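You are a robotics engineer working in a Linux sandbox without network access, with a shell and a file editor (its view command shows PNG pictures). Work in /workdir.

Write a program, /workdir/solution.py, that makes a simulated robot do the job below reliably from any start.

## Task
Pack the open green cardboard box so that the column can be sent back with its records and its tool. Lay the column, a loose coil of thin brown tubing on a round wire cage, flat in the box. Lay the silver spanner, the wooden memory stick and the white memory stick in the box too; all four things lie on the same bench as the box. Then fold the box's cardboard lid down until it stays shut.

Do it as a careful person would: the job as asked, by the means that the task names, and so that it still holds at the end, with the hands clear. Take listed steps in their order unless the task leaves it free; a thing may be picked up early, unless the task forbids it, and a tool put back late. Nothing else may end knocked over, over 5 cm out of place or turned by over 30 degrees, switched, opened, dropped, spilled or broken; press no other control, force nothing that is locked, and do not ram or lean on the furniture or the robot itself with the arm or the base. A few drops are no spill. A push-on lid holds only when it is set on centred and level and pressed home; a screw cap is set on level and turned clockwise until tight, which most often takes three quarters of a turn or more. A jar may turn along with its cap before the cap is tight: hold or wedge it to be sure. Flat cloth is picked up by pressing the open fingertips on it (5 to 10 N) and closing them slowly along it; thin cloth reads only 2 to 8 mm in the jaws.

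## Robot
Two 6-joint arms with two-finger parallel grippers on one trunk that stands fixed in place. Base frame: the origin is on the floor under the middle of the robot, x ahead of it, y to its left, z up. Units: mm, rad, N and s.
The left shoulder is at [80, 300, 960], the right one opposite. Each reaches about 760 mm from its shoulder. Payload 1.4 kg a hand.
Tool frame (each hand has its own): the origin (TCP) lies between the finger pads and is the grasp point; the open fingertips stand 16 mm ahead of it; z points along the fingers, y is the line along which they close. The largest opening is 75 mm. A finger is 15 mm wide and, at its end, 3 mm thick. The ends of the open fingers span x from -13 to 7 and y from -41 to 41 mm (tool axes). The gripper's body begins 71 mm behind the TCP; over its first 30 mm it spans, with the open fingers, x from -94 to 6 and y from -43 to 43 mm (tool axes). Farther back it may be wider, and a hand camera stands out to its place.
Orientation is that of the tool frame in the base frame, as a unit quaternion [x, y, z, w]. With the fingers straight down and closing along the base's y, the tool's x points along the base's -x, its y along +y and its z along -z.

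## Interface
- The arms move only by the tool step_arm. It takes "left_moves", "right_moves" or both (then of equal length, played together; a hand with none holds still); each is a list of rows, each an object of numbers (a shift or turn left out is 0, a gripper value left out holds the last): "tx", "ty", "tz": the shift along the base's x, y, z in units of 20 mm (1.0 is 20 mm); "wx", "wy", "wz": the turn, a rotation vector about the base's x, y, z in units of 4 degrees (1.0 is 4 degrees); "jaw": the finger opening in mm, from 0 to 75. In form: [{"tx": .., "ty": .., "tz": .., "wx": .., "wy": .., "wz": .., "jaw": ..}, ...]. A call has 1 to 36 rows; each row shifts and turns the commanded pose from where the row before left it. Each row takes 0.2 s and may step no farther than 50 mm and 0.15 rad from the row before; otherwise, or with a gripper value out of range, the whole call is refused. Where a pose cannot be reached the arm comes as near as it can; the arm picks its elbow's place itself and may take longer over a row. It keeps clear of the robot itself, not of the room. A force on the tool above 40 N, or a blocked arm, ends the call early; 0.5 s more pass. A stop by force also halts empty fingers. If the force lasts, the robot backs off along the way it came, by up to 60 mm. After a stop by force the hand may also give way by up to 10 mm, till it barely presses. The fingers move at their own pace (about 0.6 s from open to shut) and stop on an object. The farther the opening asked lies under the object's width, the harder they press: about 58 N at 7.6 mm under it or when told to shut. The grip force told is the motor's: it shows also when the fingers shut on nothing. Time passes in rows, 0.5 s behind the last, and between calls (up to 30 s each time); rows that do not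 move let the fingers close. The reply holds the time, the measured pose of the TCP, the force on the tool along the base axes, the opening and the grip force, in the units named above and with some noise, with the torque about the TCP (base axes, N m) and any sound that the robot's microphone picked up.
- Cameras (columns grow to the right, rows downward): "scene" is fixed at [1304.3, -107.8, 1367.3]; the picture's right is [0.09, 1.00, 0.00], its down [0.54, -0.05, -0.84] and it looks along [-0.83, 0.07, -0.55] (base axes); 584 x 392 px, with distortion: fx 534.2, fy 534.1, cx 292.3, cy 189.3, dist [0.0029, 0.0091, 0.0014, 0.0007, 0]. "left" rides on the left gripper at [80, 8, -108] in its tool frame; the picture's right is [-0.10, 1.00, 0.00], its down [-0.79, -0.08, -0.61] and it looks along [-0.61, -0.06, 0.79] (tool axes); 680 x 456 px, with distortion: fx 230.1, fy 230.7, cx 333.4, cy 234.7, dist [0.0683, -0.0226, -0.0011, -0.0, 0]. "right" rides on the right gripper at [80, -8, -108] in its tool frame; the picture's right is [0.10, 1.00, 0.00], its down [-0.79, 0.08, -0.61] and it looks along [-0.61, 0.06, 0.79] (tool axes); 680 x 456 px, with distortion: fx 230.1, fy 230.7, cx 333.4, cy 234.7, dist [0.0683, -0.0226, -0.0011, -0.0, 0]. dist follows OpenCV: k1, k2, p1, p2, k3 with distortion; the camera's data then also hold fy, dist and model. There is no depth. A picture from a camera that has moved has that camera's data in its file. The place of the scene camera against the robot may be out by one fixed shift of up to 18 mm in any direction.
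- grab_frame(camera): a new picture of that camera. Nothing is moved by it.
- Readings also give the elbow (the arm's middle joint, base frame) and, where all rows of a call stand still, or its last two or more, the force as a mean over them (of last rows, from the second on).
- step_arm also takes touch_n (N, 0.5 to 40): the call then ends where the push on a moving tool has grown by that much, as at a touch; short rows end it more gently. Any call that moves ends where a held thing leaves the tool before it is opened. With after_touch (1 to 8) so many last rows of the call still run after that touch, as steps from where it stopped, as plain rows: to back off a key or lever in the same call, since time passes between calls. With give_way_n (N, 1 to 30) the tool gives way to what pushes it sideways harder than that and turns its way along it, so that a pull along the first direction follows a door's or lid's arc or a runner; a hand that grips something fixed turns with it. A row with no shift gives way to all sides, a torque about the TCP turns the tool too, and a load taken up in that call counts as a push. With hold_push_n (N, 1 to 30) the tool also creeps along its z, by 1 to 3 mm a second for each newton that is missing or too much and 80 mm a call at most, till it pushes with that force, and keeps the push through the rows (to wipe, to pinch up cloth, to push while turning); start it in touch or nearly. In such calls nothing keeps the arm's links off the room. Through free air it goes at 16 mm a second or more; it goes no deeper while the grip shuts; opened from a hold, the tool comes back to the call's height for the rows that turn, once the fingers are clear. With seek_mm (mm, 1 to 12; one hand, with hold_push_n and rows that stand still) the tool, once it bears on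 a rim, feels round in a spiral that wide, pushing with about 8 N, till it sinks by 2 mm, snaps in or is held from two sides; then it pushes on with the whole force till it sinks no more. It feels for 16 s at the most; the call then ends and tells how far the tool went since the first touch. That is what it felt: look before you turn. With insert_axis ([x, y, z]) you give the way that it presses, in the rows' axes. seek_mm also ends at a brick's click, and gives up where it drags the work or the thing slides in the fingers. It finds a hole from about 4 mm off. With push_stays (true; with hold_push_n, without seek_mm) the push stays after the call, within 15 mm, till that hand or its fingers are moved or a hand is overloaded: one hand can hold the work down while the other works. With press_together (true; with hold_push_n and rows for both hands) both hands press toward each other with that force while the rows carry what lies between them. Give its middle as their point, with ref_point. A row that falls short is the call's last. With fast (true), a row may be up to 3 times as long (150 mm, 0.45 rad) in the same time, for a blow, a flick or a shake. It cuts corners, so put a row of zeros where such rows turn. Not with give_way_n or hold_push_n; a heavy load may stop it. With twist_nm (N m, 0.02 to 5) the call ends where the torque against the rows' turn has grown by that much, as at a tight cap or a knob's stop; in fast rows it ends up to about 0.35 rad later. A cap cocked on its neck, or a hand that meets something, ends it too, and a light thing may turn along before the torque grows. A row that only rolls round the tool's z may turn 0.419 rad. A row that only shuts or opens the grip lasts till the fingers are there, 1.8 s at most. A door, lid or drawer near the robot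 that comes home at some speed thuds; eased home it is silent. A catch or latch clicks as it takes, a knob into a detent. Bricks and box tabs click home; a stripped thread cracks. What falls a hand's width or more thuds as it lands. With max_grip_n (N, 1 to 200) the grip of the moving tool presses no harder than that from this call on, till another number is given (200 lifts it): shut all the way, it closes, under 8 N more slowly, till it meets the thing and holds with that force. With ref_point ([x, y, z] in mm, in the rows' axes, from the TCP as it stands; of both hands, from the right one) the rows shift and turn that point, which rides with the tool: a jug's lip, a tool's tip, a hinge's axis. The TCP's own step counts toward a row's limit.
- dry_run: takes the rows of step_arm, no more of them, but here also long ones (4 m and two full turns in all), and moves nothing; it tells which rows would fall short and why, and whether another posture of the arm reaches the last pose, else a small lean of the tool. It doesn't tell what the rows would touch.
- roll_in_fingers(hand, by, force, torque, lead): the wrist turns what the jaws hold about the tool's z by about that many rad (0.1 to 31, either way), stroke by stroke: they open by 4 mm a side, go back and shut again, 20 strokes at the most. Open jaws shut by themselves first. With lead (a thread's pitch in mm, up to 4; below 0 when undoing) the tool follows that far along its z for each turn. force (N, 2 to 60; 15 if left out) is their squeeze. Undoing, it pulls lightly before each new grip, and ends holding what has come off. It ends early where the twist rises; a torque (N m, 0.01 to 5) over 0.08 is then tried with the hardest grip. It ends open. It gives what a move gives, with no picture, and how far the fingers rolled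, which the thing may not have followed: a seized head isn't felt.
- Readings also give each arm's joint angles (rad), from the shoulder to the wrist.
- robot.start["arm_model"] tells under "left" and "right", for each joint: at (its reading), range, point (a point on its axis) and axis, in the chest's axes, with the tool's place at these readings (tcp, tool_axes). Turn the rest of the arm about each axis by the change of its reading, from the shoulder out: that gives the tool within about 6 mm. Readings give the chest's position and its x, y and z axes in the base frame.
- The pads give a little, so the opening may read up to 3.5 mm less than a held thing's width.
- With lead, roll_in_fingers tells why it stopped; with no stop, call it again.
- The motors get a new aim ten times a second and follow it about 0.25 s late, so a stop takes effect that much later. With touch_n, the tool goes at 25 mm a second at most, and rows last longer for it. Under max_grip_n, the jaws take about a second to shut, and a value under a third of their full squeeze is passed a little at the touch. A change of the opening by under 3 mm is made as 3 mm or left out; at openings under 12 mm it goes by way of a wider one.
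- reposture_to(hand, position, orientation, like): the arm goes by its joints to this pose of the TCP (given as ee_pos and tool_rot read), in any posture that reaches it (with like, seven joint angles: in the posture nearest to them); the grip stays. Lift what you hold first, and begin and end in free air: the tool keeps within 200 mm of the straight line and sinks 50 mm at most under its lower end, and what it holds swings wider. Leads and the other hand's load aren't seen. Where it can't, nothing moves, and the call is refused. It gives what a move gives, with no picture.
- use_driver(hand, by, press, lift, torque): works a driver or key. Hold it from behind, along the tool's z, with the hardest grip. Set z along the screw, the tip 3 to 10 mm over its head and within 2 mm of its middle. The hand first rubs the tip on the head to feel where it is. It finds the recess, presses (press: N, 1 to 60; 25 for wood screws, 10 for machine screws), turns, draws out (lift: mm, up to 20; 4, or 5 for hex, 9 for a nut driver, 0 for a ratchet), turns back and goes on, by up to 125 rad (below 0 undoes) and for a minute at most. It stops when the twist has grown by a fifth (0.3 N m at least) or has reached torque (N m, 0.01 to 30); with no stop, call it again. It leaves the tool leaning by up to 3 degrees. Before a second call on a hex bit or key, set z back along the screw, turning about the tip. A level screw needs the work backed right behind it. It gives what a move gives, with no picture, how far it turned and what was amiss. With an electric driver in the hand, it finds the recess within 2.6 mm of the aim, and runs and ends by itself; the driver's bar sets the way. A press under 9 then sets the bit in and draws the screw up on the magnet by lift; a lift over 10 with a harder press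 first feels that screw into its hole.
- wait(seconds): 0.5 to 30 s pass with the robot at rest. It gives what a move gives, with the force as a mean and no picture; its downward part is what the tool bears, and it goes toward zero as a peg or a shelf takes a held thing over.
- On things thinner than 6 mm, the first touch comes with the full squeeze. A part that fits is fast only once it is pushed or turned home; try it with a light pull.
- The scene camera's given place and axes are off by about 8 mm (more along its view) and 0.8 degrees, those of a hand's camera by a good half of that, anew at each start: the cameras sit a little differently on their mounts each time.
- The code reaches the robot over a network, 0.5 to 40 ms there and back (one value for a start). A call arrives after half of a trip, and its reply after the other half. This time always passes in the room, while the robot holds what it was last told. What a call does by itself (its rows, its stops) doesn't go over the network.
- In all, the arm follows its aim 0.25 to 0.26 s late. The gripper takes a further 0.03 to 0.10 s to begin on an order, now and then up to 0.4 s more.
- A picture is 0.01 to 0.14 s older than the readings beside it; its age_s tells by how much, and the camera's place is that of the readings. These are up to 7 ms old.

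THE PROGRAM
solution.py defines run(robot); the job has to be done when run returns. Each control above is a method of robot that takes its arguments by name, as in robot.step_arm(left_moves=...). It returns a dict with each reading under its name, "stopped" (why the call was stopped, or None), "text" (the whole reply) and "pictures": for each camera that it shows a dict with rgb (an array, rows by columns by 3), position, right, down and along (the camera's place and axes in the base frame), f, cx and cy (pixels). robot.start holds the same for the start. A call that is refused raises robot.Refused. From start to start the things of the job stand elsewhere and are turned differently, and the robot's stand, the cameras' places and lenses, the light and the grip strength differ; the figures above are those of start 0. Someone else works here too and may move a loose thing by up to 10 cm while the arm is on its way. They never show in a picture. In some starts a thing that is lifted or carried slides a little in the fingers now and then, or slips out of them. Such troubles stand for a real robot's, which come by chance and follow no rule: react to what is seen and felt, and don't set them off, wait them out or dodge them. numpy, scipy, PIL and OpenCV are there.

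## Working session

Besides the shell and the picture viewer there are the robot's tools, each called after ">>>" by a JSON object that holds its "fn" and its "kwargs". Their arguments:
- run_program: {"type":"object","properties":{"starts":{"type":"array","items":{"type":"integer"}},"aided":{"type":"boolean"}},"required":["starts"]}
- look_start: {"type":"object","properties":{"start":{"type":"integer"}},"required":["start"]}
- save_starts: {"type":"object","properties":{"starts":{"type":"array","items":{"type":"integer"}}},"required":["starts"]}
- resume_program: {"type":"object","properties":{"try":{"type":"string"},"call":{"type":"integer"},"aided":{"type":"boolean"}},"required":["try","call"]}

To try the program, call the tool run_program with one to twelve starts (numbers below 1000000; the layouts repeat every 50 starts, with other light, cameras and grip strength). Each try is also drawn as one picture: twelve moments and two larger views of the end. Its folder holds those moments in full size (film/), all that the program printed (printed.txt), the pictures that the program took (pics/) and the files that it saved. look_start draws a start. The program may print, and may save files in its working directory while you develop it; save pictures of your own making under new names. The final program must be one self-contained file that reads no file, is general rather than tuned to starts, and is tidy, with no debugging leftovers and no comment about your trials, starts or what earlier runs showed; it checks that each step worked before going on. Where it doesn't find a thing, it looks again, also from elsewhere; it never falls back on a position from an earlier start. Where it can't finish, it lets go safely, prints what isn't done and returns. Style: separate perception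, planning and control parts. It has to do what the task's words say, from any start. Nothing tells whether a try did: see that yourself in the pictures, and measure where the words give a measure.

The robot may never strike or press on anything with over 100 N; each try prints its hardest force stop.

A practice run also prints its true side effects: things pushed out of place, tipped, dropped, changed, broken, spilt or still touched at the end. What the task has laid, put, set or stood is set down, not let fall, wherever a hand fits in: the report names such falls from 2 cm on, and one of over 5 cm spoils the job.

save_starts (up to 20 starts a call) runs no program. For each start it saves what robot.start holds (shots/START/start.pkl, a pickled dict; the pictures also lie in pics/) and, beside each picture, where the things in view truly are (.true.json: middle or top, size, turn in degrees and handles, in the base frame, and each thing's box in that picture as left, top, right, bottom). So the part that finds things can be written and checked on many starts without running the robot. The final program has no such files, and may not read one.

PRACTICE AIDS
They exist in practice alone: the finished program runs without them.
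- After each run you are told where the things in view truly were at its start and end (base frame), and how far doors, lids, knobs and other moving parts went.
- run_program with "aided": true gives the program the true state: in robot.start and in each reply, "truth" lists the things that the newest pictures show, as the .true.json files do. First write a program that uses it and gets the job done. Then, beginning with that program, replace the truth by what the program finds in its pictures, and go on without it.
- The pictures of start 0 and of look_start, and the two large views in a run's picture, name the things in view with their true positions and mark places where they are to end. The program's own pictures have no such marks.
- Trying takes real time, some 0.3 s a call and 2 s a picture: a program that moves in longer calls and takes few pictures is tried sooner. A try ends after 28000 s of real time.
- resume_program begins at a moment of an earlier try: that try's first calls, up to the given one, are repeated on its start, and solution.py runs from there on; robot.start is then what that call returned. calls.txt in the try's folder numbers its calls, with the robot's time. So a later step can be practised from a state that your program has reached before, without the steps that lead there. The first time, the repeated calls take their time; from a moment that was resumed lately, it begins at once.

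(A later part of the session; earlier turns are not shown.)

>>> {"fn": "run_program", "kwargs": {"starts": [1,7,12,22,24,30,33,6,16,28,34,39], "aided": true}}

```text
start 1: the program ran to its end; ended at 398 s after 275 calls; force stops 0; side effects: none; picture: runs/013_start1/film.png
truly, at the start (base frame, mm): capillary column middle [610.0, 363.0, 767.0], turned -173.0 degrees; column box top [659.0, 25.0, 753.0], turned 85.0 degrees; wooden memory stick middle [445.0, -121.0, 755.0], turned 5.0 degrees; white memory stick middle [474.0, -374.0, 754.0], turned -26.0 degrees; 10 mm spanner middle [656.0, -248.0, 753.0], turned 105.0 degrees; column box lid middle [571.0, 32.0, 955.0], turned to 79.9 degrees (shut 0.0, open 100.0); column box middle [659.0, 25.0, 799.0], turned 85.0 degrees
truly, at the end (base frame, mm): white memory stick middle [663.0, -37.0, 758.0], turned 17.0 degrees; column box lid middle [655.0, 28.0, 849.0], turned to -0.0 degrees (shut 0.0, open 100.0); microfibre cloth middle [563.0, -762.0, 753.0], its own corners [[464.0, -660.0, 753.0], [459.0, -854.0, 753.0], [655.0, -861.0, 753.0], [660.0, -666.0, 754.0]], 100% lying open
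truly, parts that move: column box lid turns from 0 (shut) to 100 (open) degrees: 79.9 at the start, -0 to 100 on the way, -0 at the end
The box is packed and shut.

start 7: the program ran to its end; ended at 404 s after 246 calls; force stops 0; side effects: none; picture: runs/013_start7/film.png
truly, at the start (base frame, mm): capillary column middle [704.0, 359.0, 767.0], turned 147.0 degrees; column box top [550.0, -2.0, 753.0], turned 89.0 degrees; wooden memory stick middle [647.0, -239.0, 755.0], turned 7.0 degrees; white memory stick middle [575.0, -393.0, 754.0], turned -113.0 degrees; 10 mm spanner middle [695.0, -399.0, 753.0], turned 105.0 degrees; column box lid middle [461.0, 0.0, 955.0], turned to 79.9 degrees (shut 0.0, open 100.0); column box middle [550.0, -2.0, 799.0], turned 89.0 degrees
truly, at the end (base frame, mm): capillary column middle [557.0, 54.0, 771.0], turned 17.0 degrees; column box top [550.0, 1.0, 753.0], turned 75.0 degrees; wooden memory stick middle [657.0, -237.0, 755.0], turned 7.0 degrees; white memory stick middle [575.0, -393.0, 754.0], turned -113.0 degrees; 10 mm spanner middle [791.0, -345.0, 753.0], turned 108.0 degrees; column box lid middle [436.0, 33.0, 956.0], turned to 95.6 degrees (shut 0.0, open 100.0)
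truly, parts that move: column box lid turns from 0 (shut) to 100 (open) degrees: 79.9 at the start, 79.9 to 96.2 on the way, 95.6 at the end; vortex switch turns from -10 (shut) to 10 (open) degrees: -10 at the start, -10 to -10 on the way, -10 at the end
Setback: the fingers have missed the spanner
Setback: the fingers have missed the spanner
Setback: the fingers have missed the spanner
Setback: the fingers have missed the spanner
Setback: the fingers have missed the spanner
Setback: the fingers have missed the spanner
Not finished, as the fingers have missed the spanner: the spanner is not in the box; the wooden memory stick is not in the box; the white memory stick is not in the box; the lid is not shut

start 12: the program ran to its end; ended at 399 s after 277 calls; force stops 0; side effects: none; picture: runs/013_start12/film.png
truly, at the start (base frame, mm): capillary column middle [422.0, 391.0, 767.0], turned -129.0 degrees; column box top [557.0, 28.0, 753.0], turned 3.0 degrees; wooden memory stick middle [368.0, -300.0, 755.0], turned 99.0 degrees; white memory stick middle [329.0, -245.0, 754.0], turned 179.0 degrees; 10 mm spanner middle [549.0, -309.0, 753.0], turned 152.0 degrees; column box lid middle [552.0, 117.0, 955.0], turned to 79.9 degrees (shut 0.0, open 100.0); column box middle [557.0, 28.0, 799.0], turned 3.0 degrees; headspace cap middle [755.0, -260.0, 821.0], turned -90.0 degrees; headspace cap middle [755.0, -364.0, 821.0], turned -90.0 degrees; headspace cap middle [763.0, -312.0, 821.0], turned -90.0 degrees; headspace vial middle [755.0, -260.0, 787.0], turned -90.0 degrees; headspace vial middle [755.0, -364.0, 787.0], turned -90.0 degrees; headspace vial middle [763.0, -312.0, 787.0], turned -90.0 degrees; vial cap middle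 [754.0, -200.0, 782.0], turned -90.0 degrees; sample vial middle [754.0, -200.0, 768.0], turned -90.0 degrees; vial cap middle [754.0, -143.0, 782.0], turned -90.0 degrees
truly, at the end (base frame, mm): white memory stick middle [444.0, 81.0, 758.0], turned -92.0 degrees; column box lid middle [558.0, 31.0, 849.0], turned to -0.0 degrees (shut 0.0, open 100.0); microfibre cloth middle [463.0, -812.0, 753.0], its own corners [[364.0, -710.0, 753.0], [359.0, -904.0, 753.0], [555.0, -911.0, 753.0], [560.0, -716.0, 754.0]], 100% lying open; headspace cap middle [755.0, -364.0, 821.0], turned -90.0 degrees
truly, parts that move: column box lid turns from 0 (shut) to 100 (open) degrees: 79.9 at the start, -0 to 96.6 on the way, -0 at the end
Setback: the fingers have missed the white memory stick
Setback: the fingers have missed the white memory stick
Setback: the fingers have missed the white memory stick
The box is packed and shut.

start 22: the program ran to its end; ended at 367 s after 256 calls; force stops 0; side effects: none; picture: runs/013_start22/film.png
truly, at the start (base frame, mm): capillary column middle [606.0, 371.0, 767.0], turned 97.0 degrees; column box top [530.0, 100.0, 753.0], turned -90.0 degrees; wooden memory stick middle [429.0, -89.0, 755.0], turned -115.0 degrees; white memory stick middle [400.0, -326.0, 754.0], turned 25.0 degrees; 10 mm spanner middle [578.0, -91.0, 753.0], turned 7.0 degrees; column box lid middle [619.0, 100.0, 955.0], turned to 79.9 degrees (shut 0.0, open 100.0); headspace cap middle [805.0, -264.0, 821.0], turned -90.0 degrees; headspace vial middle [805.0, -264.0, 787.0], turned -90.0 degrees; headspace cap middle [813.0, -212.0, 821.0], turned -90.0 degrees; lab beaker middle [815.0, -350.0, 797.0], turned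 -90.0 degrees; headspace cap middle [805.0, -160.0, 821.0], turned -90.0 degrees; column box middle [530.0, 100.0, 799.0], turned -90.0 degrees; headspace vial middle [813.0, -212.0, 787.0], turned -90.0 degrees; headspace vial middle [805.0, -160.0, 787.0], turned -90.0 degrees; microfibre cloth middle [513.0, -712.0, 753.0], its own corners [[414.0, -610.0, 753.0], [409.0, -804.0, 753.0], [605.0, -811.0, 753.0], [610.0, -616.0, 754.0]], 100% lying open
truly, at the end (base frame, mm): capillary column middle [538.0, 131.0, 771.0], turned 132.0 degrees; column box top [534.0, 98.0, 753.0], turned -90.0 degrees; wooden memory stick middle [556.0, 139.0, 759.0], turned -19.0 degrees; white memory stick middle [598.0, -14.0, 758.0], turned -152.0 degrees; 10 mm spanner middle [513.0, 18.0, 757.0], turned 0.0 degrees; column box lid middle [534.0, 98.0, 849.0], turned to -0.0 degrees (shut 0.0, open 100.0); microfibre cloth middle [513.0, -712.0, 753.0], its own corners [[414.0, -610.0, 753.0], [409.0, -804.0, 753.0], [605.0, -811.0, 753.0], [610.0, -616.0, 754.0]], 100% lying open; column box middle [534.0, 98.0, 799.0], turned -90.0 degrees
truly, parts that move: column box lid turns from 0 (shut) to 100 (open) degrees: 79.9 at the start, -0 to 79.9 on the way, -0 at the end
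The box is packed and shut.

start 24: the program ran to its end; ended at 440 s after 316 calls; force stops 0; side effects: none; picture: runs/013_start24/film.png
truly, at the start (base frame, mm): capillary column middle [501.0, 452.0, 767.0], turned -67.0 degrees; column box top [630.0, 159.0, 753.0], turned 97.0 degrees; wooden memory stick middle [486.0, -224.0, 755.0], turned -29.0 degrees; white memory stick middle [629.0, -323.0, 754.0], turned -106.0 degrees; 10 mm spanner middle [603.0, -216.0, 753.0], turned 61.0 degrees; column box lid middle [542.0, 149.0, 955.0], turned to 79.9 degrees (shut 0.0, open 100.0)
truly, at the end (base frame, mm): capillary column middle [611.0, 204.0, 771.0], turned -35.0 degrees; 10 mm spanner middle [651.0, 98.0, 757.0], turned -171.0 degrees; column box lid middle [622.0, 161.0, 849.0], turned to -0.0 degrees (shut 0.0, open 100.0); column box middle [622.0, 161.0, 799.0], turned 97.0 degrees; microfibre cloth middle [563.0, -762.0, 753.0], its own corners [[464.0, -660.0, 753.0], [459.0, -854.0, 753.0], [655.0, -861.0, 753.0], [660.0, -666.0, 754.0]], 100% lying open
truly, parts that move: column box lid turns from 0 (shut) to 100 (open) degrees: 79.9 at the start, -0 to 81.6 on the way, -0 at the end; vortex switch turns from -10 (shut) to 10 (open) degrees: -10 at the start, -10 to -10 on the way, -10 at the end; menu key slides from 0 (shut) to 3 (open) mm: -0 at the start, -0 to -0 on the way, -0 at the end; second ctrl key slides from 0 (shut) to 3 (open) mm: -0 at the start, -0 to -0 on the way, -0 at the end; sys key slides from 0 (shut) to 3 (open) mm: -0 at the start, -0 to -0 on the way, -0 at the end; left key slides from 0 (shut) to 3 (open) mm: -0 at the start, -0 to -0 on the way, -0 at the end
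The box is packed and shut.

start 30: the program ran to its end; ended at 173 s after 130 calls; force stops 0; side effects: none; picture: runs/013_start30/film.png
truly, at the start (base frame, mm): capillary column middle [534.0, 305.0, 767.0], turned -61.0 degrees; column box top [529.0, -10.0, 753.0], turned -74.0 degrees; wooden memory stick middle [345.0, -149.0, 755.0], turned -10.0 degrees; white memory stick middle [443.0, -317.0, 754.0], turned -103.0 degrees; 10 mm spanner middle [555.0, -317.0, 753.0], turned 138.0 degrees; column box lid middle [614.0, 14.0, 955.0], turned to 79.9 degrees (shut 0.0, open 100.0); column box middle [529.0, -10.0, 799.0], turned -74.0 degrees; headspace cap middle [755.0, -260.0, 821.0], turned -90.0 degrees; headspace cap middle [755.0, -364.0, 821.0], turned -90.0 degrees; headspace cap middle [763.0, -312.0, 821.0], turned -90.0 degrees; headspace vial middle [755.0, -260.0, 787.0], turned -90.0 degrees; headspace vial middle [755.0, -364.0, 787.0], turned -90.0 degrees; headspace vial middle [763.0, -312.0, 787.0], turned -90.0 degrees; vial cap middle [754.0, -200.0, 782.0], turned -90.0 degrees; vial cap middle [754.0, -143.0, 782.0], turned -90.0 degrees; lab beaker middle [765.0, -450.0, 797.0], turned -90.0 degrees
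truly, at the end (base frame, mm): capillary column middle [512.0, 33.0, 771.0], turned -24.0 degrees; column box top [529.0, -10.0, 753.0], turned -74.0 degrees; wooden memory stick middle [345.0, -149.0, 755.0], turned -10.0 degrees; white memory stick middle [443.0, -317.0, 754.0], turned -103.0 degrees; 10 mm spanner middle [529.0, -95.0, 757.0], turned -136.0 degrees; column box lid middle [614.0, 14.0, 955.0], turned to 79.9 degrees (shut 0.0, open 100.0); column box middle [529.0, -10.0, 799.0], turned -74.0 degrees; vial cap middle [754.0, -100.0, 782.0], turned -90.0 degrees; vial cap middle [754.0, -143.0, 782.0], turned -90.0 degrees; vial cap middle [754.0, -200.0, 782.0], turned -90.0 degrees; vial cap middle [797.0, -100.0, 782.0], turned -90.0 degrees; vial cap middle [797.0, -157.0, 782.0], turned -90.0 degrees; preparation rack middle [790.0, -150.0, 761.0], turned -90.0 degrees; headspace cap middle [755.0, -260.0, 821.0], turned -90.0 degrees; headspace vial middle [755.0, -260.0, 787.0], turned -90.0 degrees; vial cap middle [826.0, -200.0, 782.0], turned -90.0 degrees
truly, parts that move: column box lid turns from 0 (shut) to 100 (open) degrees: 79.9 at the start, 79.9 to 79.9 on the way, 79.9 at the end
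Setback: a move was refused: 75.1 is not a number from 0 to 75
Setback: a move was refused: row 1 steps farther than a row can; nothing moved
Setback: a move was refused: row 1 steps farther than a row can; nothing moved
Setback: a move was refused: row 1 steps farther than a row can; nothing moved
Setback: a move was refused: row 1 steps farther than a row can; nothing moved
Setback: a move was refused: row 1 steps farther than a row can; nothing moved
Not finished, as a move was refused: row 1 steps farther than a row can; nothing moved: the wooden memory stick is not in the box; the white memory stick is not in the box; the lid is not shut

start 33: the program ran to its end; ended at 346 s after 238 calls; force stops 0; side effects: none; picture: runs/013_start33/film.png
truly, at the start (base frame, mm): capillary column middle [594.0, 414.0, 767.0], turned -148.0 degrees; column box top [619.0, 76.0, 753.0], turned -124.0 degrees; wooden memory stick middle [595.0, -156.0, 755.0], turned 150.0 degrees; white memory stick middle [585.0, -320.0, 754.0], turned -100.0 degrees; 10 mm spanner middle [677.0, -301.0, 753.0], turned -119.0 degrees; column box lid middle [693.0, 27.0, 955.0], turned to 79.9 degrees (shut 0.0, open 100.0)
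truly, at the end (base frame, mm): capillary column middle [634.0, 106.0, 771.0], turned -158.0 degrees; column box lid middle [619.0, 74.0, 849.0], turned to -0.0 degrees (shut 0.0, open 100.0); microfibre cloth middle [563.0, -762.0, 753.0], its own corners [[464.0, -660.0, 753.0], [459.0, -854.0, 753.0], [655.0, -861.0, 753.0], [660.0, -666.0, 754.0]], 100% lying open
truly, parts that move: column box lid turns from 0 (shut) to 100 (open) degrees: 79.9 at the start, -0 to 79.9 on the way, -0 at the end; vortex switch turns from -10 (shut) to 10 (open) degrees: -10 at the start, -10 to -10 on the way, -10 at the end
The box is packed and shut.

start 6: the program ran to its end; ended at 415 s after 300 calls; force stops 0; side effects: none; picture: runs/013_start6/film.png
truly, at the start (base frame, mm): capillary column middle [592.0, 341.0, 767.0], turned -60.0 degrees; column box top [507.0, 1.0, 753.0], turned 74.0 degrees; wooden memory stick middle [562.0, -213.0, 755.0], turned 68.0 degrees; white memory stick middle [435.0, -388.0, 754.0], turned 45.0 degrees; 10 mm spanner middle [593.0, -333.0, 753.0], turned 160.0 degrees; column box lid middle [422.0, 26.0, 955.0], turned to 79.9 degrees (shut 0.0, open 100.0); column box middle [507.0, 1.0, 799.0], turned 74.0 degrees; headspace cap middle [805.0, -260.0, 821.0], turned -90.0 degrees; headspace cap middle [805.0, -364.0, 821.0], turned -90.0 degrees; headspace cap middle [813.0, -312.0, 821.0], turned -90.0 degrees; headspace vial middle [805.0, -260.0, 787.0], turned -90.0 degrees; headspace vial middle [805.0, -364.0, 787.0], turned -90.0 degrees; headspace vial middle [813.0, -312.0, 787.0], turned -90.0 degrees; vial cap middle [804.0, -200.0, 782.0], turned -90.0 degrees
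truly, at the end (base frame, mm): white memory stick middle [474.0, -106.0, 758.0], turned 138.0 degrees; column box lid middle [508.0, 2.0, 849.0], turned to -0.0 degrees (shut 0.0, open 100.0)
truly, parts that move: column box lid turns from 0 (shut) to 100 (open) degrees: 79.9 at the start, -0 to 79.9 on the way, -0 at the end; vortex switch turns from -10 (shut) to 10 (open) degrees: -10 at the start, -10 to -10 on the way, -10 at the end
The box is packed and shut.

start 16: the program ran to its end; ended at 410 s after 284 calls; force stops 0; side effects: none; picture: runs/013_start16/film.png
truly, at the start (base frame, mm): capillary column middle [605.0, 337.0, 767.0], turned 171.0 degrees; column box top [591.0, -100.0, 753.0], turned -134.0 degrees; wooden memory stick middle [491.0, -413.0, 755.0], turned -138.0 degrees; white memory stick middle [403.0, -440.0, 754.0], turned 94.0 degrees; 10 mm spanner middle [586.0, -439.0, 753.0], turned 60.0 degrees; column box lid middle [655.0, -162.0, 955.0], turned to 79.9 degrees (shut 0.0, open 100.0); column box middle [591.0, -100.0, 799.0], turned -134.0 degrees; headspace cap middle [805.0, -310.0, 821.0], turned -90.0 degrees; headspace vial middle [805.0, -310.0, 787.0], turned -90.0 degrees; vial cap middle [804.0, -250.0, 782.0], turned -90.0 degrees; headspace cap middle [813.0, -362.0, 821.0], turned -90.0 degrees; headspace cap middle [805.0, -414.0, 821.0], turned -90.0 degrees; vial cap middle [804.0, -193.0, 782.0], turned -90.0 degrees; headspace vial middle [813.0, -362.0, 787.0], turned -90.0 degrees; headspace vial middle [805.0, -414.0, 787.0], turned -90.0 degrees; vial cap middle [804.0, -150.0, 782.0], turned -90.0 degrees
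truly, at the end (base frame, mm): column box lid middle [592.0, -99.0, 849.0], turned to -0.0 degrees (shut 0.0, open 100.0)
truly, parts that move: column box lid turns from 0 (shut) to 100 (open) degrees: 79.9 at the start, -0 to 79.9 on the way, -0 at the end; vortex switch turns from -10 (shut) to 10 (open) degrees: -10 at the start, -10 to -10 on the way, -10 at the end
Setback: the left arm is held up
Setback: the fingers have missed the spanner
The box is packed and shut.

start 28: the program ran to its end; ended at 263 s after 197 calls; force stops 0; side effects: none; picture: runs/013_start28/film.png
truly, at the start (base frame, mm): capillary column middle [530.0, 394.0, 767.0], turned -174.0 degrees; column box top [502.0, 135.0, 753.0], turned 6.0 degrees; wooden memory stick middle [391.0, -249.0, 755.0], turned -36.0 degrees; white memory stick middle [403.0, -345.0, 754.0], turned 154.0 degrees; 10 mm spanner middle [563.0, -214.0, 753.0], turned 46.0 degrees; column box lid middle [493.0, 223.0, 955.0], turned to 79.9 degrees (shut 0.0, open 100.0); headspace cap middle [805.0, -314.0, 821.0], turned -90.0 degrees; headspace vial middle [805.0, -314.0, 787.0], turned -90.0 degrees; headspace cap middle [813.0, -262.0, 821.0], turned -90.0 degrees; headspace cap middle [805.0, -210.0, 821.0], turned -90.0 degrees; headspace vial middle [813.0, -262.0, 787.0], turned -90.0 degrees; headspace vial middle [805.0, -210.0, 787.0], turned -90.0 degrees; lab beaker middle [815.0, -400.0, 797.0], turned -90.0 degrees; vial cap middle [804.0, -150.0, 782.0], turned -90.0 degrees
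truly, at the end (base frame, mm): white memory stick middle [406.0, 91.0, 758.0], turned 101.0 degrees; column box lid middle [502.0, 136.0, 849.0], turned to -0.0 degrees (shut 0.0, open 100.0); column box middle [502.0, 136.0, 799.0], turned 6.0 degrees; microfibre cloth middle [513.0, -762.0, 753.0], its own corners [[414.0, -660.0, 753.0], [409.0, -854.0, 753.0], [605.0, -861.0, 753.0], [610.0, -666.0, 754.0]], 100% lying open
truly, parts that move: column box lid turns from 0 (shut) to 100 (open) degrees: 79.9 at the start, -0 to 79.9 on the way, -0 at the end
The box is packed and shut.

start 34: the program ran to its end; ended at 324 s after 238 calls; force stops 0; side effects: none; picture: runs/013_start34/film.png
truly, at the start (base frame, mm): capillary column middle [562.0, 338.0, 767.0], turned -99.0 degrees; column box top [500.0, -29.0, 753.0], turned 30.0 degrees; wooden memory stick middle [397.0, -267.0, 755.0], turned -114.0 degrees; white memory stick middle [416.0, -359.0, 754.0], turned 131.0 degrees; 10 mm spanner middle [535.0, -301.0, 753.0], turned -140.0 degrees; column box lid middle [456.0, 48.0, 955.0], turned to 79.9 degrees (shut 0.0, open 100.0); column box middle [500.0, -29.0, 799.0], turned 30.0 degrees; headspace cap middle [755.0, -260.0, 821.0], turned -90.0 degrees; headspace cap middle [755.0, -364.0, 821.0], turned -90.0 degrees; headspace cap middle [763.0, -312.0, 821.0], turned -90.0 degrees; headspace vial middle [755.0, -260.0, 787.0], turned -90.0 degrees; headspace vial middle [755.0, -364.0, 787.0], turned -90.0 degrees; headspace vial middle [763.0, -312.0, 787.0], turned -90.0 degrees; vial cap middle [754.0, -200.0, 782.0], turned -90.0 degrees; vial cap middle [754.0, -143.0, 782.0], turned -90.0 degrees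; lab beaker middle [765.0, -450.0, 797.0], turned -90.0 degrees
truly, at the end (base frame, mm): capillary column middle [531.0, -15.0, 771.0], turned -134.0 degrees; white memory stick middle [388.0, -50.0, 758.0], turned 88.0 degrees; column box lid middle [503.0, -31.0, 849.0], turned to -0.0 degrees (shut 0.0, open 100.0); microfibre cloth middle [463.0, -812.0, 753.0], its own corners [[364.0, -710.0, 753.0], [359.0, -904.0, 753.0], [555.0, -911.0, 753.0], [560.0, -716.0, 754.0]], 100% lying open; headspace cap middle [755.0, -364.0, 821.0], turned -90.0 degrees
truly, parts that move: column box lid turns from 0 (shut) to 100 (open) degrees: 79.9 at the start, -0 to 79.9 on the way, -0 at the end; vortex switch turns from -10 (shut) to 10 (open) degrees: -10 at the start, -10 to -10 on the way, -10 at the end
The box is packed and shut.

start 39: the program ran to its end; ended at 278 s after 207 calls; force stops 0; side effects: none; picture: runs/013_start39/film.png
truly, at the start (base frame, mm): capillary column middle [453.0, 250.0, 767.0], turned 58.0 degrees; column box top [504.0, -53.0, 753.0], turned 13.0 degrees; wooden memory stick middle [405.0, -287.0, 755.0], turned -60.0 degrees; white memory stick middle [559.0, -348.0, 754.0], turned 89.0 degrees; 10 mm spanner middle [493.0, -405.0, 753.0], turned -6.0 degrees; column box lid middle [483.0, 33.0, 955.0], turned to 79.9 degrees (shut 0.0, open 100.0); column box middle [504.0, -53.0, 799.0], turned 13.0 degrees
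truly, at the end (base frame, mm): column box lid middle [503.0, -48.0, 849.0], turned to -0.0 degrees (shut 0.0, open 100.0)
truly, parts that move: column box lid turns from 0 (shut) to 100 (open) degrees: 79.9 at the start, -0 to 79.9 on the way, -0 at the end; vortex switch turns from -10 (shut) to 10 (open) degrees: -10 at the start, -10 to -10 on the way, -10 at the end
The box is packed and shut.
```

```bash
cd /workdir; awk '/pack spanner/{f=1} f' runs/013_start7/trace.txt | grep -v 'fit \|travel' | cut -c1-170 | head -42; echo; awk '/pack white/{f=1} /shut_lid/{f=0} f' runs/013_start12/trace.txt | grep  'spot white\|touch_d\|grip\|plan_tr' | cut -c1-170; echo; grep -B8 -A3 SETBACK runs/013_start16/trace.txt | grep -v ' fit ' | cut -c1-170; grep -c BIGMISS runs/013*/trace.txt | tr '\n' ' '
```

```text
[  151 c92 p30] pack spanner
[  151 c95 p33]    spot wooden memory stick ['s', 'l', 'r'] 0.59 [ 650.9 -252.1] err [  1.4 -13. ] yaw -180
[  151 c95 p33]    spot spanner ['s', 'l', 'r'] 0.70 [ 698.3 -399.6] err [ 0.3 -0.6] yaw 1
[  151 c95 p33]    spot white memory stick ['s', 'l', 'r'] 0.70 [ 578.  -394.8] err [-0.  -1.5] yaw -5
[  151 c95 p33]    plan_stage right None 47
[  151 c95 p33]    plan_legs 8 [('left', array([148.5, -58.9, 838. ])), ('right', array([-135.8,  112.6,  896.8]))]
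[  151 c95 p33] slide_leg left [553.8  -0.4  91.7  96.1]
[  186 c99 p35]    settle left p [559.8 159.8 837.6] miss [-0.3  0.1 -0.4] F [1.4, 0.0, 0.7] jaw 56.0
[  190 c100 p35]    grip left p [557.7 159.9 835.2] miss [-2.4  0.2 -2.8] F [-0.9, -0.1, 1.4] jaw 2.9
[  194 c104 p35]    settle left p [609.1 150.3 837.5] miss [ 0.8  0.5 -0.5] F [-14.4, 3.7, -3.1] jaw 2.9
[  195 c105 p35]    open left p [609.  150.3 837.9] miss [ 0.7  0.5 -0.1] F [-1.1, 1.2, 0.1] jaw 56.2
[  195 c106 p36] slide_leg right [553.8  -0.4  74.2  96.1]
[  208 c115 p38]    settle right p [ 451.  -140.9  894.8] miss [ 1.1  0.4 -2.1] F [2.4, -1.5, -0.1] jaw 56.0
[  211 c116 p38]    grip right p [ 449.7 -140.5  897.4] miss [-0.2  0.8  0.5] F [0.7, -1.7, 0.2] jaw 1.6
[  216 c120 p38]    settle right p [ 407.6 -100.2  898.6] miss [-0.8  0.2  1.8] F [3.3, 0.0, -3.2] jaw 1.6
[  217 c121 p38]    open right p [412.2 -99.5 905.3] miss [3.7 0.9 8.4] F [2.9, -0.3, -0.6] jaw 56.4
[  217 c122 p39] pick right spanner None
[  217 c122 p39]    plan_transfer 20+17 grasp [-54.7  40.    9.6] 0.64 lay [-59.  -50.5] [-132.4  -12.3    2.7]
[  226 c128 p41]    spot spanner ['r'] 0.89 [ 697.6 -406. ] err [ 3.6 -5.9] yaw -0
[  226 c128 p41]    plan_transfer 20+17 grasp [-54.7  40.    9.2] 0.65 lay [-59.  -53.4] [-129.6  -10.5    4.4]
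[  230 c131 p43]    is_there True [0.76, 0.79, 0.76]
[  234 c134 p43]    settle right p [ 687.4 -382.1  773.3] miss [ 1.  -0.6 -0.7] F [9.8, 0.6, -0.2] jaw 36.0
[  236 c136 p43]    touch_down right p [ 689.4 -383.3  768.9] miss [ 2.1 -0.9  7.8] F [-14.3, 1.1, 2.9] jaw 36.0
[  238 c137 p43]    grip right p [ 693.2 -383.9  769.6] miss [ 5.9 -1.5  8.5] F [2.9, -0.3, 1.4] jaw 0.0
[  239 c138 p43]    open right p [ 693.4 -383.5  768.6] miss [ 6.1 -1.1  7.5] F [3.4, 0.6, 1.5] jaw 24.1
[  239 c138 p43] SETBACK the fingers have missed the spanner
[  239 c138 p43] recover
[  246 c142 p43] pack spanner
[  246 c145 p46]    spot wooden memory stick ['s', 'l', 'r'] 0.62 [ 650.5 -252.7] err [  4. -13.] yaw -179
[  246 c145 p46]    spot spanner ['s', 'l', 'r'] 0.74 [ 718.7 -392.7] err [4.8 0.3] yaw 2
[  246 c145 p46]    spot white memory stick ['s', 'l', 'r'] 0.72 [ 577.7 -393.8] err [ 3.7 -0.4] yaw -5
[  246 c145 p46]    plan_stage right None 45
[  246 c145 p46] pick right spanner None
[  246 c145 p46]    plan_transfer 25+22 grasp [-51.6  45.1  12.6] 0.18 lay [-67.2 -59. ] [-123.6  -13.7    4.5]
[  260 c148 p48]    spot spanner ['r'] 0.89 [ 717.6 -395.6] err [ 3.7 -2.5] yaw -1
[  260 c148 p48]    plan_transfer 26+19 grasp [-49.9  45.1  11.2] 0.23 lay [-65.4 -60.4] [-123.   -12.1    2.1]
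[  264 c151 p50]    is_there True [0.68, 0.76, 0.71]
[  267 c153 p50]    settle right p [ 708.3 -382.8  773. ] miss [-0.2  0.4 -0.5] F [-16.4, 2.0, 3.8] jaw 36.0
[  269 c155 p50]    touch_down right p [ 712.6 -384.5  769.2] miss [ 3.1 -0.4  8.5] F [-0.1, 1.2, 4.2] jaw 36.0
[  271 c156 p50]    grip right p [ 716.2 -385.9  769.3] miss [ 6.7 -1.8  8.6] F [-4.7, 0.7, 2.4] jaw 0.0
[  272 c157 p50]    open right p [ 718.7 -384.4  768.6] miss [ 9.3 -0.4  7.9] F [-1.0, -0.1, 1.6] jaw 23.9
[  272 c157 p50] SETBACK the fingers have missed the spanner

[  233 c159 p58]    spot white memory stick ['s', 'l', 'r'] 0.63 [ 328.  -238.2] err [0.5 7.3] yaw 154
[  233 c159 p58]    plan_transfer 1+7 grasp [65.1  8.   1.6] 0.28 lay [-109.7   70. ] [ 9.3  0.7 21.3]
[  242 c162 p60]    spot white memory stick ['r'] 0.82 [ 328.9 -247.5] err [ 1.4 -1.9] yaw 4
[  242 c162 p60]    plan_transfer 0+7 grasp [93.1  1.7 -0.4] 0.02 lay [-116.4  -32.9] [180.    3.   -2.3]
[  252 c172 p62]    touch_down right p [ 329.3 -243.3  765.9] miss [ 0.7 -0.3  5.7] F [-4.4, -0.3, 7.4] jaw 42.0
[  257 c173 p62]    grip right p [ 332.  -242.5  766.2] miss [3.4 0.5 6. ] F [-4.7, -0.3, 5.5] jaw 27.6
[  265 c181 p65]    spot white memory stick ['s', 'l', 'r'] 0.70 [ 331.  -248.2] err [-1.2 -2.6] yaw -2
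[  265 c181 p65]    plan_transfer 0+6 grasp [-91.9   0.7  -0.9] 0.10 lay [-116.1  -34. ] [4.4 1.3 1.3]
[  274 c184 p67]    spot white memory stick ['r'] 0.73 [ 330.5 -232.3] err [-1.9 13.4] yaw 180
[  274 c184 p67]    plan_transfer 0+6 grasp [-89.2   3.1  -0.2] 0.04 lay [-116.5  -27.6] [-177.7    1.8   -4.1]
[  282 c191 p69]    touch_down right p [ 330.9 -236.   765.6] miss [0.2 0.4 5.2] F [-2.4, 0.0, 8.0] jaw 41.6
[  287 c192 p69]    grip right p [ 333.5 -234.9  765.2] miss [2.8 1.6 4.9] F [-1.8, -2.1, 7.5] jaw 29.7
[  296 c200 p72]    spot white memory stick ['s', 'l', 'r'] 0.70 [ 331.3 -248.6] err [-1.1 -2.8] yaw -0
[  296 c200 p72]    plan_transfer 0+6 grasp [92.1  2.9 -1. ] 0.11 lay [-116.1  -37.2] [-176.3    2.    -0.9]
[  303 c203 p74]    spot white memory stick ['r'] 0.67 [ 333.2 -245.3] err [0.9 0.2] yaw -3
[  303 c203 p74]    plan_transfer 0+6 grasp [89.5  3.1 -0.8] 0.02 lay [-116.   -37.6] [-175.9    2.2   -0.5]
[  310 c210 p76]    touch_down right p [ 332.7 -241.8  764.9] miss [-0.5 -0.7  4.4] F [-2.3, -1.2, 7.5] jaw 41.6
[  316 c211 p76]    grip right p [ 333.3 -241.9  764.8] miss [ 0.1 -0.8  4.3] F [-4.7, 1.0, 7.0] jaw 28.0
[  324 c219 p79]    spot white memory stick ['s', 'l', 'r'] 0.62 [ 333.9 -248.4] err [ 1.5 -2.6] yaw -0
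[  324 c219 p79]    plan_transfer 0+5 grasp [-88.9   2.3   0.7] 0.16 lay [-111.4   57.5] [-1.8 -0.4 14.9]
[  333 c222 p81]    spot white memory stick ['r'] 0.73 [ 332.8 -244.9] err [0.3 0.9] yaw 2
[  333 c222 p81]    plan_transfer 0+4 grasp [-86.4   2.7  -0.5] 0.09 lay [-111.4   57.5] [-1.8  0.3 14.9]
[  340 c229 p83]    touch_down right p [ 331.8 -241.6  765.2] miss [-0.9  0.   4.8] F [-2.7, 0.3, 7.2] jaw 41.6
[  342 c230 p83]    grip right p [ 332.1 -241.1  765.1] miss [-0.6  0.5  4.7] F [-1.3, 0.4, 6.9] jaw 18.2
[  356 c242 p86]    touch_down right p [437.5  76.5 775.7] miss [-2.1 -1.4  7. ] F [-4.5, -3.8, 3.3] jaw 18.2
[  364 c250 p88]    spot white memory stick ['r'] 0.97 [446.   82.1] err [3.7 3.8] yaw -1

[   63 c30 p19]    travel left p [ 453.2 -173.1  835.8] miss [ 0.1 -1.5 -2.2] F [3.4, -1.5, 0.9] jaw 55.9 clear 24 1s
[   66 c34 p19]    settle left p [ 452.1 -169.6  833.5] miss [-1.   1.9 -4.6] F [0.4, 1.4, -1.2] jaw 55.9
[   69 c35 p19]    grip left p [ 451.5 -170.6  834.6] miss [-1.6  0.9 -3.5] F [0.9, -1.2, 0.1] jaw 2.9
[   80 c45 p19]    settle left p [360.3 -32.5 837.1] miss [-1.2  0.1 -0.9] F [2.1, -2.1, -2.9] jaw 2.9
[   81 c46 p19]    open left p [368.3 -34.8 846.6] miss [ 6.7 -2.   9. ] F [1.3, -0.5, -1.8] jaw 56.2
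[   81 c47 p20] pick left column (-1, -0.5)
[   81 c47 p20]    plan_transfer 0+3 grasp [-81.9  15.9  -0. ] -0.81 lay [-46.7  -7. ] [-88.3  -1.8  -1. ]
[   88 c48 p20] SETBACK the left arm is held up
[   88 c48 p20] recover
[   91 c49 p20]    travel left p [341.  455.2 973.2] miss [1.  5.3 3.5] F [4.2, 2.1, 2.3] jaw 74.9 clear 102 3s
[   91 c49 p20] pack column
--
[  158 c99 p41]    plan_transfer 4+2 grasp [63.2 11.2 -6. ] 0.49 lay [ 80.  -19.2] [135.9  -0.8  -1.1]
[  161 c100 p41]    travel right p [ 591.9 -452.8  803.4] miss [-1.4  1.4 -4.1] F [8.8, -2.0, 0.5] jaw 36.0 clear 32 3s
[  161 c102 p43]    is_there True [0.46, 0.42, 0.45]
[  166 c107 p43]    settle right p [ 594.5 -452.3  773.1] miss [-0.4  0.7 -1.4] F [-10.5, 2.7, 0.3] jaw 36.0
[  168 c109 p43]    touch_down right p [ 595.7 -452.7  771.4] miss [ 0.5  0.1 10. ] F [0.8, -1.0, 5.1] jaw 36.0
[  170 c110 p43]    grip right p [ 595.9 -452.4  769.8] miss [0.7 0.5 8.4] F [-9.0, 1.9, 2.6] jaw 0.0
[  170 c111 p43]    open right p [ 596.4 -452.6  770. ] miss [1.2 0.3 8.7] F [-4.5, 1.5, 1.7] jaw 24.0
[  170 c111 p43] SETBACK the fingers have missed the spanner
[  170 c111 p43] recover
[  178 c115 p43]    travel right p [ 335.9 -448.7  969.4] miss [-4.1  1.2 -0.7] F [4.9, -3.0, 1.9] jaw 74.9 clear 101 4s
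[  178 c115 p43] pack spanner
runs/013_start1/trace.txt:8 runs/013_start12/trace.txt:2 runs/013_start16/trace.txt:2 runs/013_start22/trace.txt:1 runs/013_start24/trace.txt:1 runs/013_start28/trace.txt:0 runs/013_start30/trace.txt:0 runs/013_start33/trace.txt:2 runs/013_start34/trace.txt:0 runs/013_start39/trace.txt:1 runs/013_start6/trace.txt:6 runs/013_start7/trace.txt:2 
```

```bash
cd /workdir; grep -h BIGMISS runs/013*/trace.txt | cut -c1-130; awk '/pack spanner/{f=1} /pack wood/{f=0} f' runs/013_start16/trace.txt | grep 'spot spanner\|touch_d\|grip \|plan_tr\|is_there' | cut -c1-150; sed -n 46,49p runs/013_start16/calls.txt | cut -c1-300; cd dev; python logs.py 013_start16 41 43
```

```text
[   98 c45 p18]    BIGMISS right p [ 547.1 -155.3  894.8] miss [ -0.6   0.7 -10. ] F [4.9, -0.7, 0.4] jaw 55.9
[  138 c75 p29]    BIGMISS left p [638.8 410.9 777.8] miss [ -7.3  -0.7 -11.3] F [-0.4, 0.5, -3.0] jaw 20.9
[  219 c122 p40]    BIGMISS right p [ 451.2   64.8 1103.8] miss [ 1.6 -3.7 14.1] F [-3.9, -2.8, -4.8] jaw 55.9
[  246 c143 p47]    BIGMISS right p [601.9  -0.8 854. ] miss [-3.8 -1.2 -9.8] F [-1.3, 0.1, 0.0] jaw 10.3
[  260 c155 p47]    BIGMISS right p [627.2  21.2 912.8] miss [ 3.7  1.7 11. ] F [6.9, 3.8, 0.9] jaw 74.5
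[  295 c189 p59]    BIGMISS right p [527.3  -0.1 812.3] miss [ 3.5  2.8 10.6] F [-4.5, -3.6, -1.2] jaw 35.0
[  297 c191 p59]    BIGMISS right p [540.6   3.4 832.7] miss [ 2.7  4.  10. ] F [-2.3, -0.1, -1.0] jaw 35.0
[  369 c250 p79]    BIGMISS right p [ 532.8 -132.1  931.7] miss [ 6.5 -2.2  9.4] F [5.6, -2.1, -1.3] jaw 56.2
[  114 c58 p23]    BIGMISS left p [ 587.    51.9 1167.7] miss [ -0.5  -0.5 -11.7] F [-7.9, 3.2, -4.9] jaw 18.2
[  137 c76 p25]    BIGMISS left p [559.8 -10.2 932.1] miss [ 0.9 -0.5 13.3] F [-4.4, 2.3, -2.6] jaw 74.2
[  272 c181 p65]    BIGMISS right p [498.8  60.4 787.9] miss [ -4.2  -3.8 -12.1] F [8.3, 7.0, -0.2] jaw 20.2
[  378 c259 p85]    BIGMISS left p [459.  381.2 960.2] miss [6.1 3.1 8.5] F [5.8, 1.7, 1.7] jaw 74.9
[  136 c78 p30]    BIGMISS left p [348.3 448.2 978.9] miss [ 8.3 -1.8  9.1] F [1.9, 1.1, -0.4] jaw 74.9
[  314 c206 p63]    BIGMISS right p [547.4  13.8 811.4] miss [ 2.8  0.9 11.4] F [11.8, 8.4, -0.7] jaw 35.1
[  144 c91 p34]    BIGMISS right p [547.5  46.  843. ] miss [ 5.6  4.6 15.4] F [9.3, 7.7, 0.1] jaw 24.4
[  226 c148 p49]    BIGMISS right p [552.8 128.4 900.6] miss [ 3.3  2.  13.7] F [-2.8, -2.5, -1.8] jaw 74.9
[   83 c40 p21]    BIGMISS right p [467.3 176.4 775.7] miss [ -3.4  -8.3 -12.6] F [-2.4, -3.1, -2.0] jaw 21.0
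[  191 c117 p35]    BIGMISS right p [ 575.5 -329.1  797.2] miss [-3.   0.9 -9.5] F [-14.0, -0.3, 1.6] jaw 44.9
[  220 c144 p40]    BIGMISS right p [407.9   3.3 791.2] miss [3.1 1.3 9.7] F [-1.2, -0.2, -1.9] jaw 24.2
[  262 c167 p48]    BIGMISS left p [ 521.7    9.6 1124.9] miss [-1.4  5.  12.1] F [4.5, -6.2, 5.2] jaw 74.9
[  313 c207 p61]    BIGMISS right p [517.7  -5.  810.4] miss [3.8 3.7 9.5] F [-5.6, -3.0, -2.4] jaw 35.1
[  336 c230 p70]    BIGMISS right p [ 442.9 -394.8  795.7] miss [ 7.1 -2.3 12. ] F [-0.2, -0.5, -1.0] jaw 18.3
[  389 c277 p81]    BIGMISS right p [ 443.2 -141.6 1109.2] miss [-5.   2.6 15.2] F [5.4, 0.6, 2.4] jaw 28.1
[  127 c71 p25]    BIGMISS left p [639.  409.3 777.6] miss [ -9.    0.8 -11. ] F [-2.4, 0.1, -2.7] jaw 18.9
[  397 c243 p79]    BIGMISS right p [ 755.8 -317.3  771.3] miss [ -3.3   0.3 -11.3] F [3.8, 0.0, -1.6] jaw 24.1
[  145 c95 p39]    spot spanner ['s', 'l', 'r'] 0.78 [ 586.9 -437.6] err [-0.4 -2.1] yaw 2
[  145 c95 p39]    plan_transfer 2+2 grasp [61.3 10.3 -2.6] -0.44 lay [ 81.2 -20.9] [-44.1   0.5   0.5]
[  158 c99 p41]    spot spanner ['r'] 0.72 [ 603.7 -439.3] err [16.1 -3.9] yaw -178
[  158 c99 p41]    plan_transfer 4+2 grasp [63.2 11.2 -6. ] 0.49 lay [ 80.  -19.2] [135.9  -0.8  -1.1]
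[  161 c102 p43]    is_there True [0.46, 0.42, 0.45]
[  168 c109 p43]    touch_down right p [ 595.7 -452.7  771.4] miss [ 0.5  0.1 10. ] F [0.8, -1.0, 5.1] jaw 36.0
[  170 c110 p43]    grip right p [ 595.9 -452.4  769.8] miss [0.7 0.5 8.4] F [-9.0, 1.9, 2.6] jaw 0.0
[  178 c118 p46]    spot spanner ['s', 'l', 'r'] 0.80 [ 602.8 -445.7] err [-0.1 -3.1] yaw 2
[  178 c118 p46]    plan_transfer 3+3 grasp [-117.9    1.2    5.9] 0.30 lay [ 89.6 -21.4] [152.9   0.3   3.9]
[  189 c121 p48]    spot spanner ['r'] 0.89 [ 605.9 -443.7] err [ 3.2 -1.1] yaw -0
[  189 c121 p48]    plan_transfer 3+3 grasp [-118.9    0.5    6.2] 0.29 lay [ 92.2 -24.8] [162.7  -0.5   4. ]
[  192 c124 p50]    is_there True [0.78, 0.46, 0.79]
[  197 c128 p50]    touch_down right p [ 605.7 -435.8  765.8] miss [-2.6  0.2  4.9] F [-8.3, 2.2, 3.3] jaw 35.8
[  199 c129 p50]    grip right p [ 608.2 -436.9  764.6] miss [-0.1 -1.   3.8] F [-13.3, 4.4, 1.7] jaw 10.1
[  223 c146 p53]    touch_down right p [406.5  -6.4 772. ] miss [-0.9 -0.3  3.6] F [-4.2, -1.5, 3.2] jaw 10.1
[  232 c155 p55]    spot spanner ['r'] 0.50 [424.1 -10.5] err [9. 1.] yaw -179
46 81.0 s step_arm
47 81.0 s grab_frame
48 88.2 s step_arm
49 91.3 s step_arm
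```

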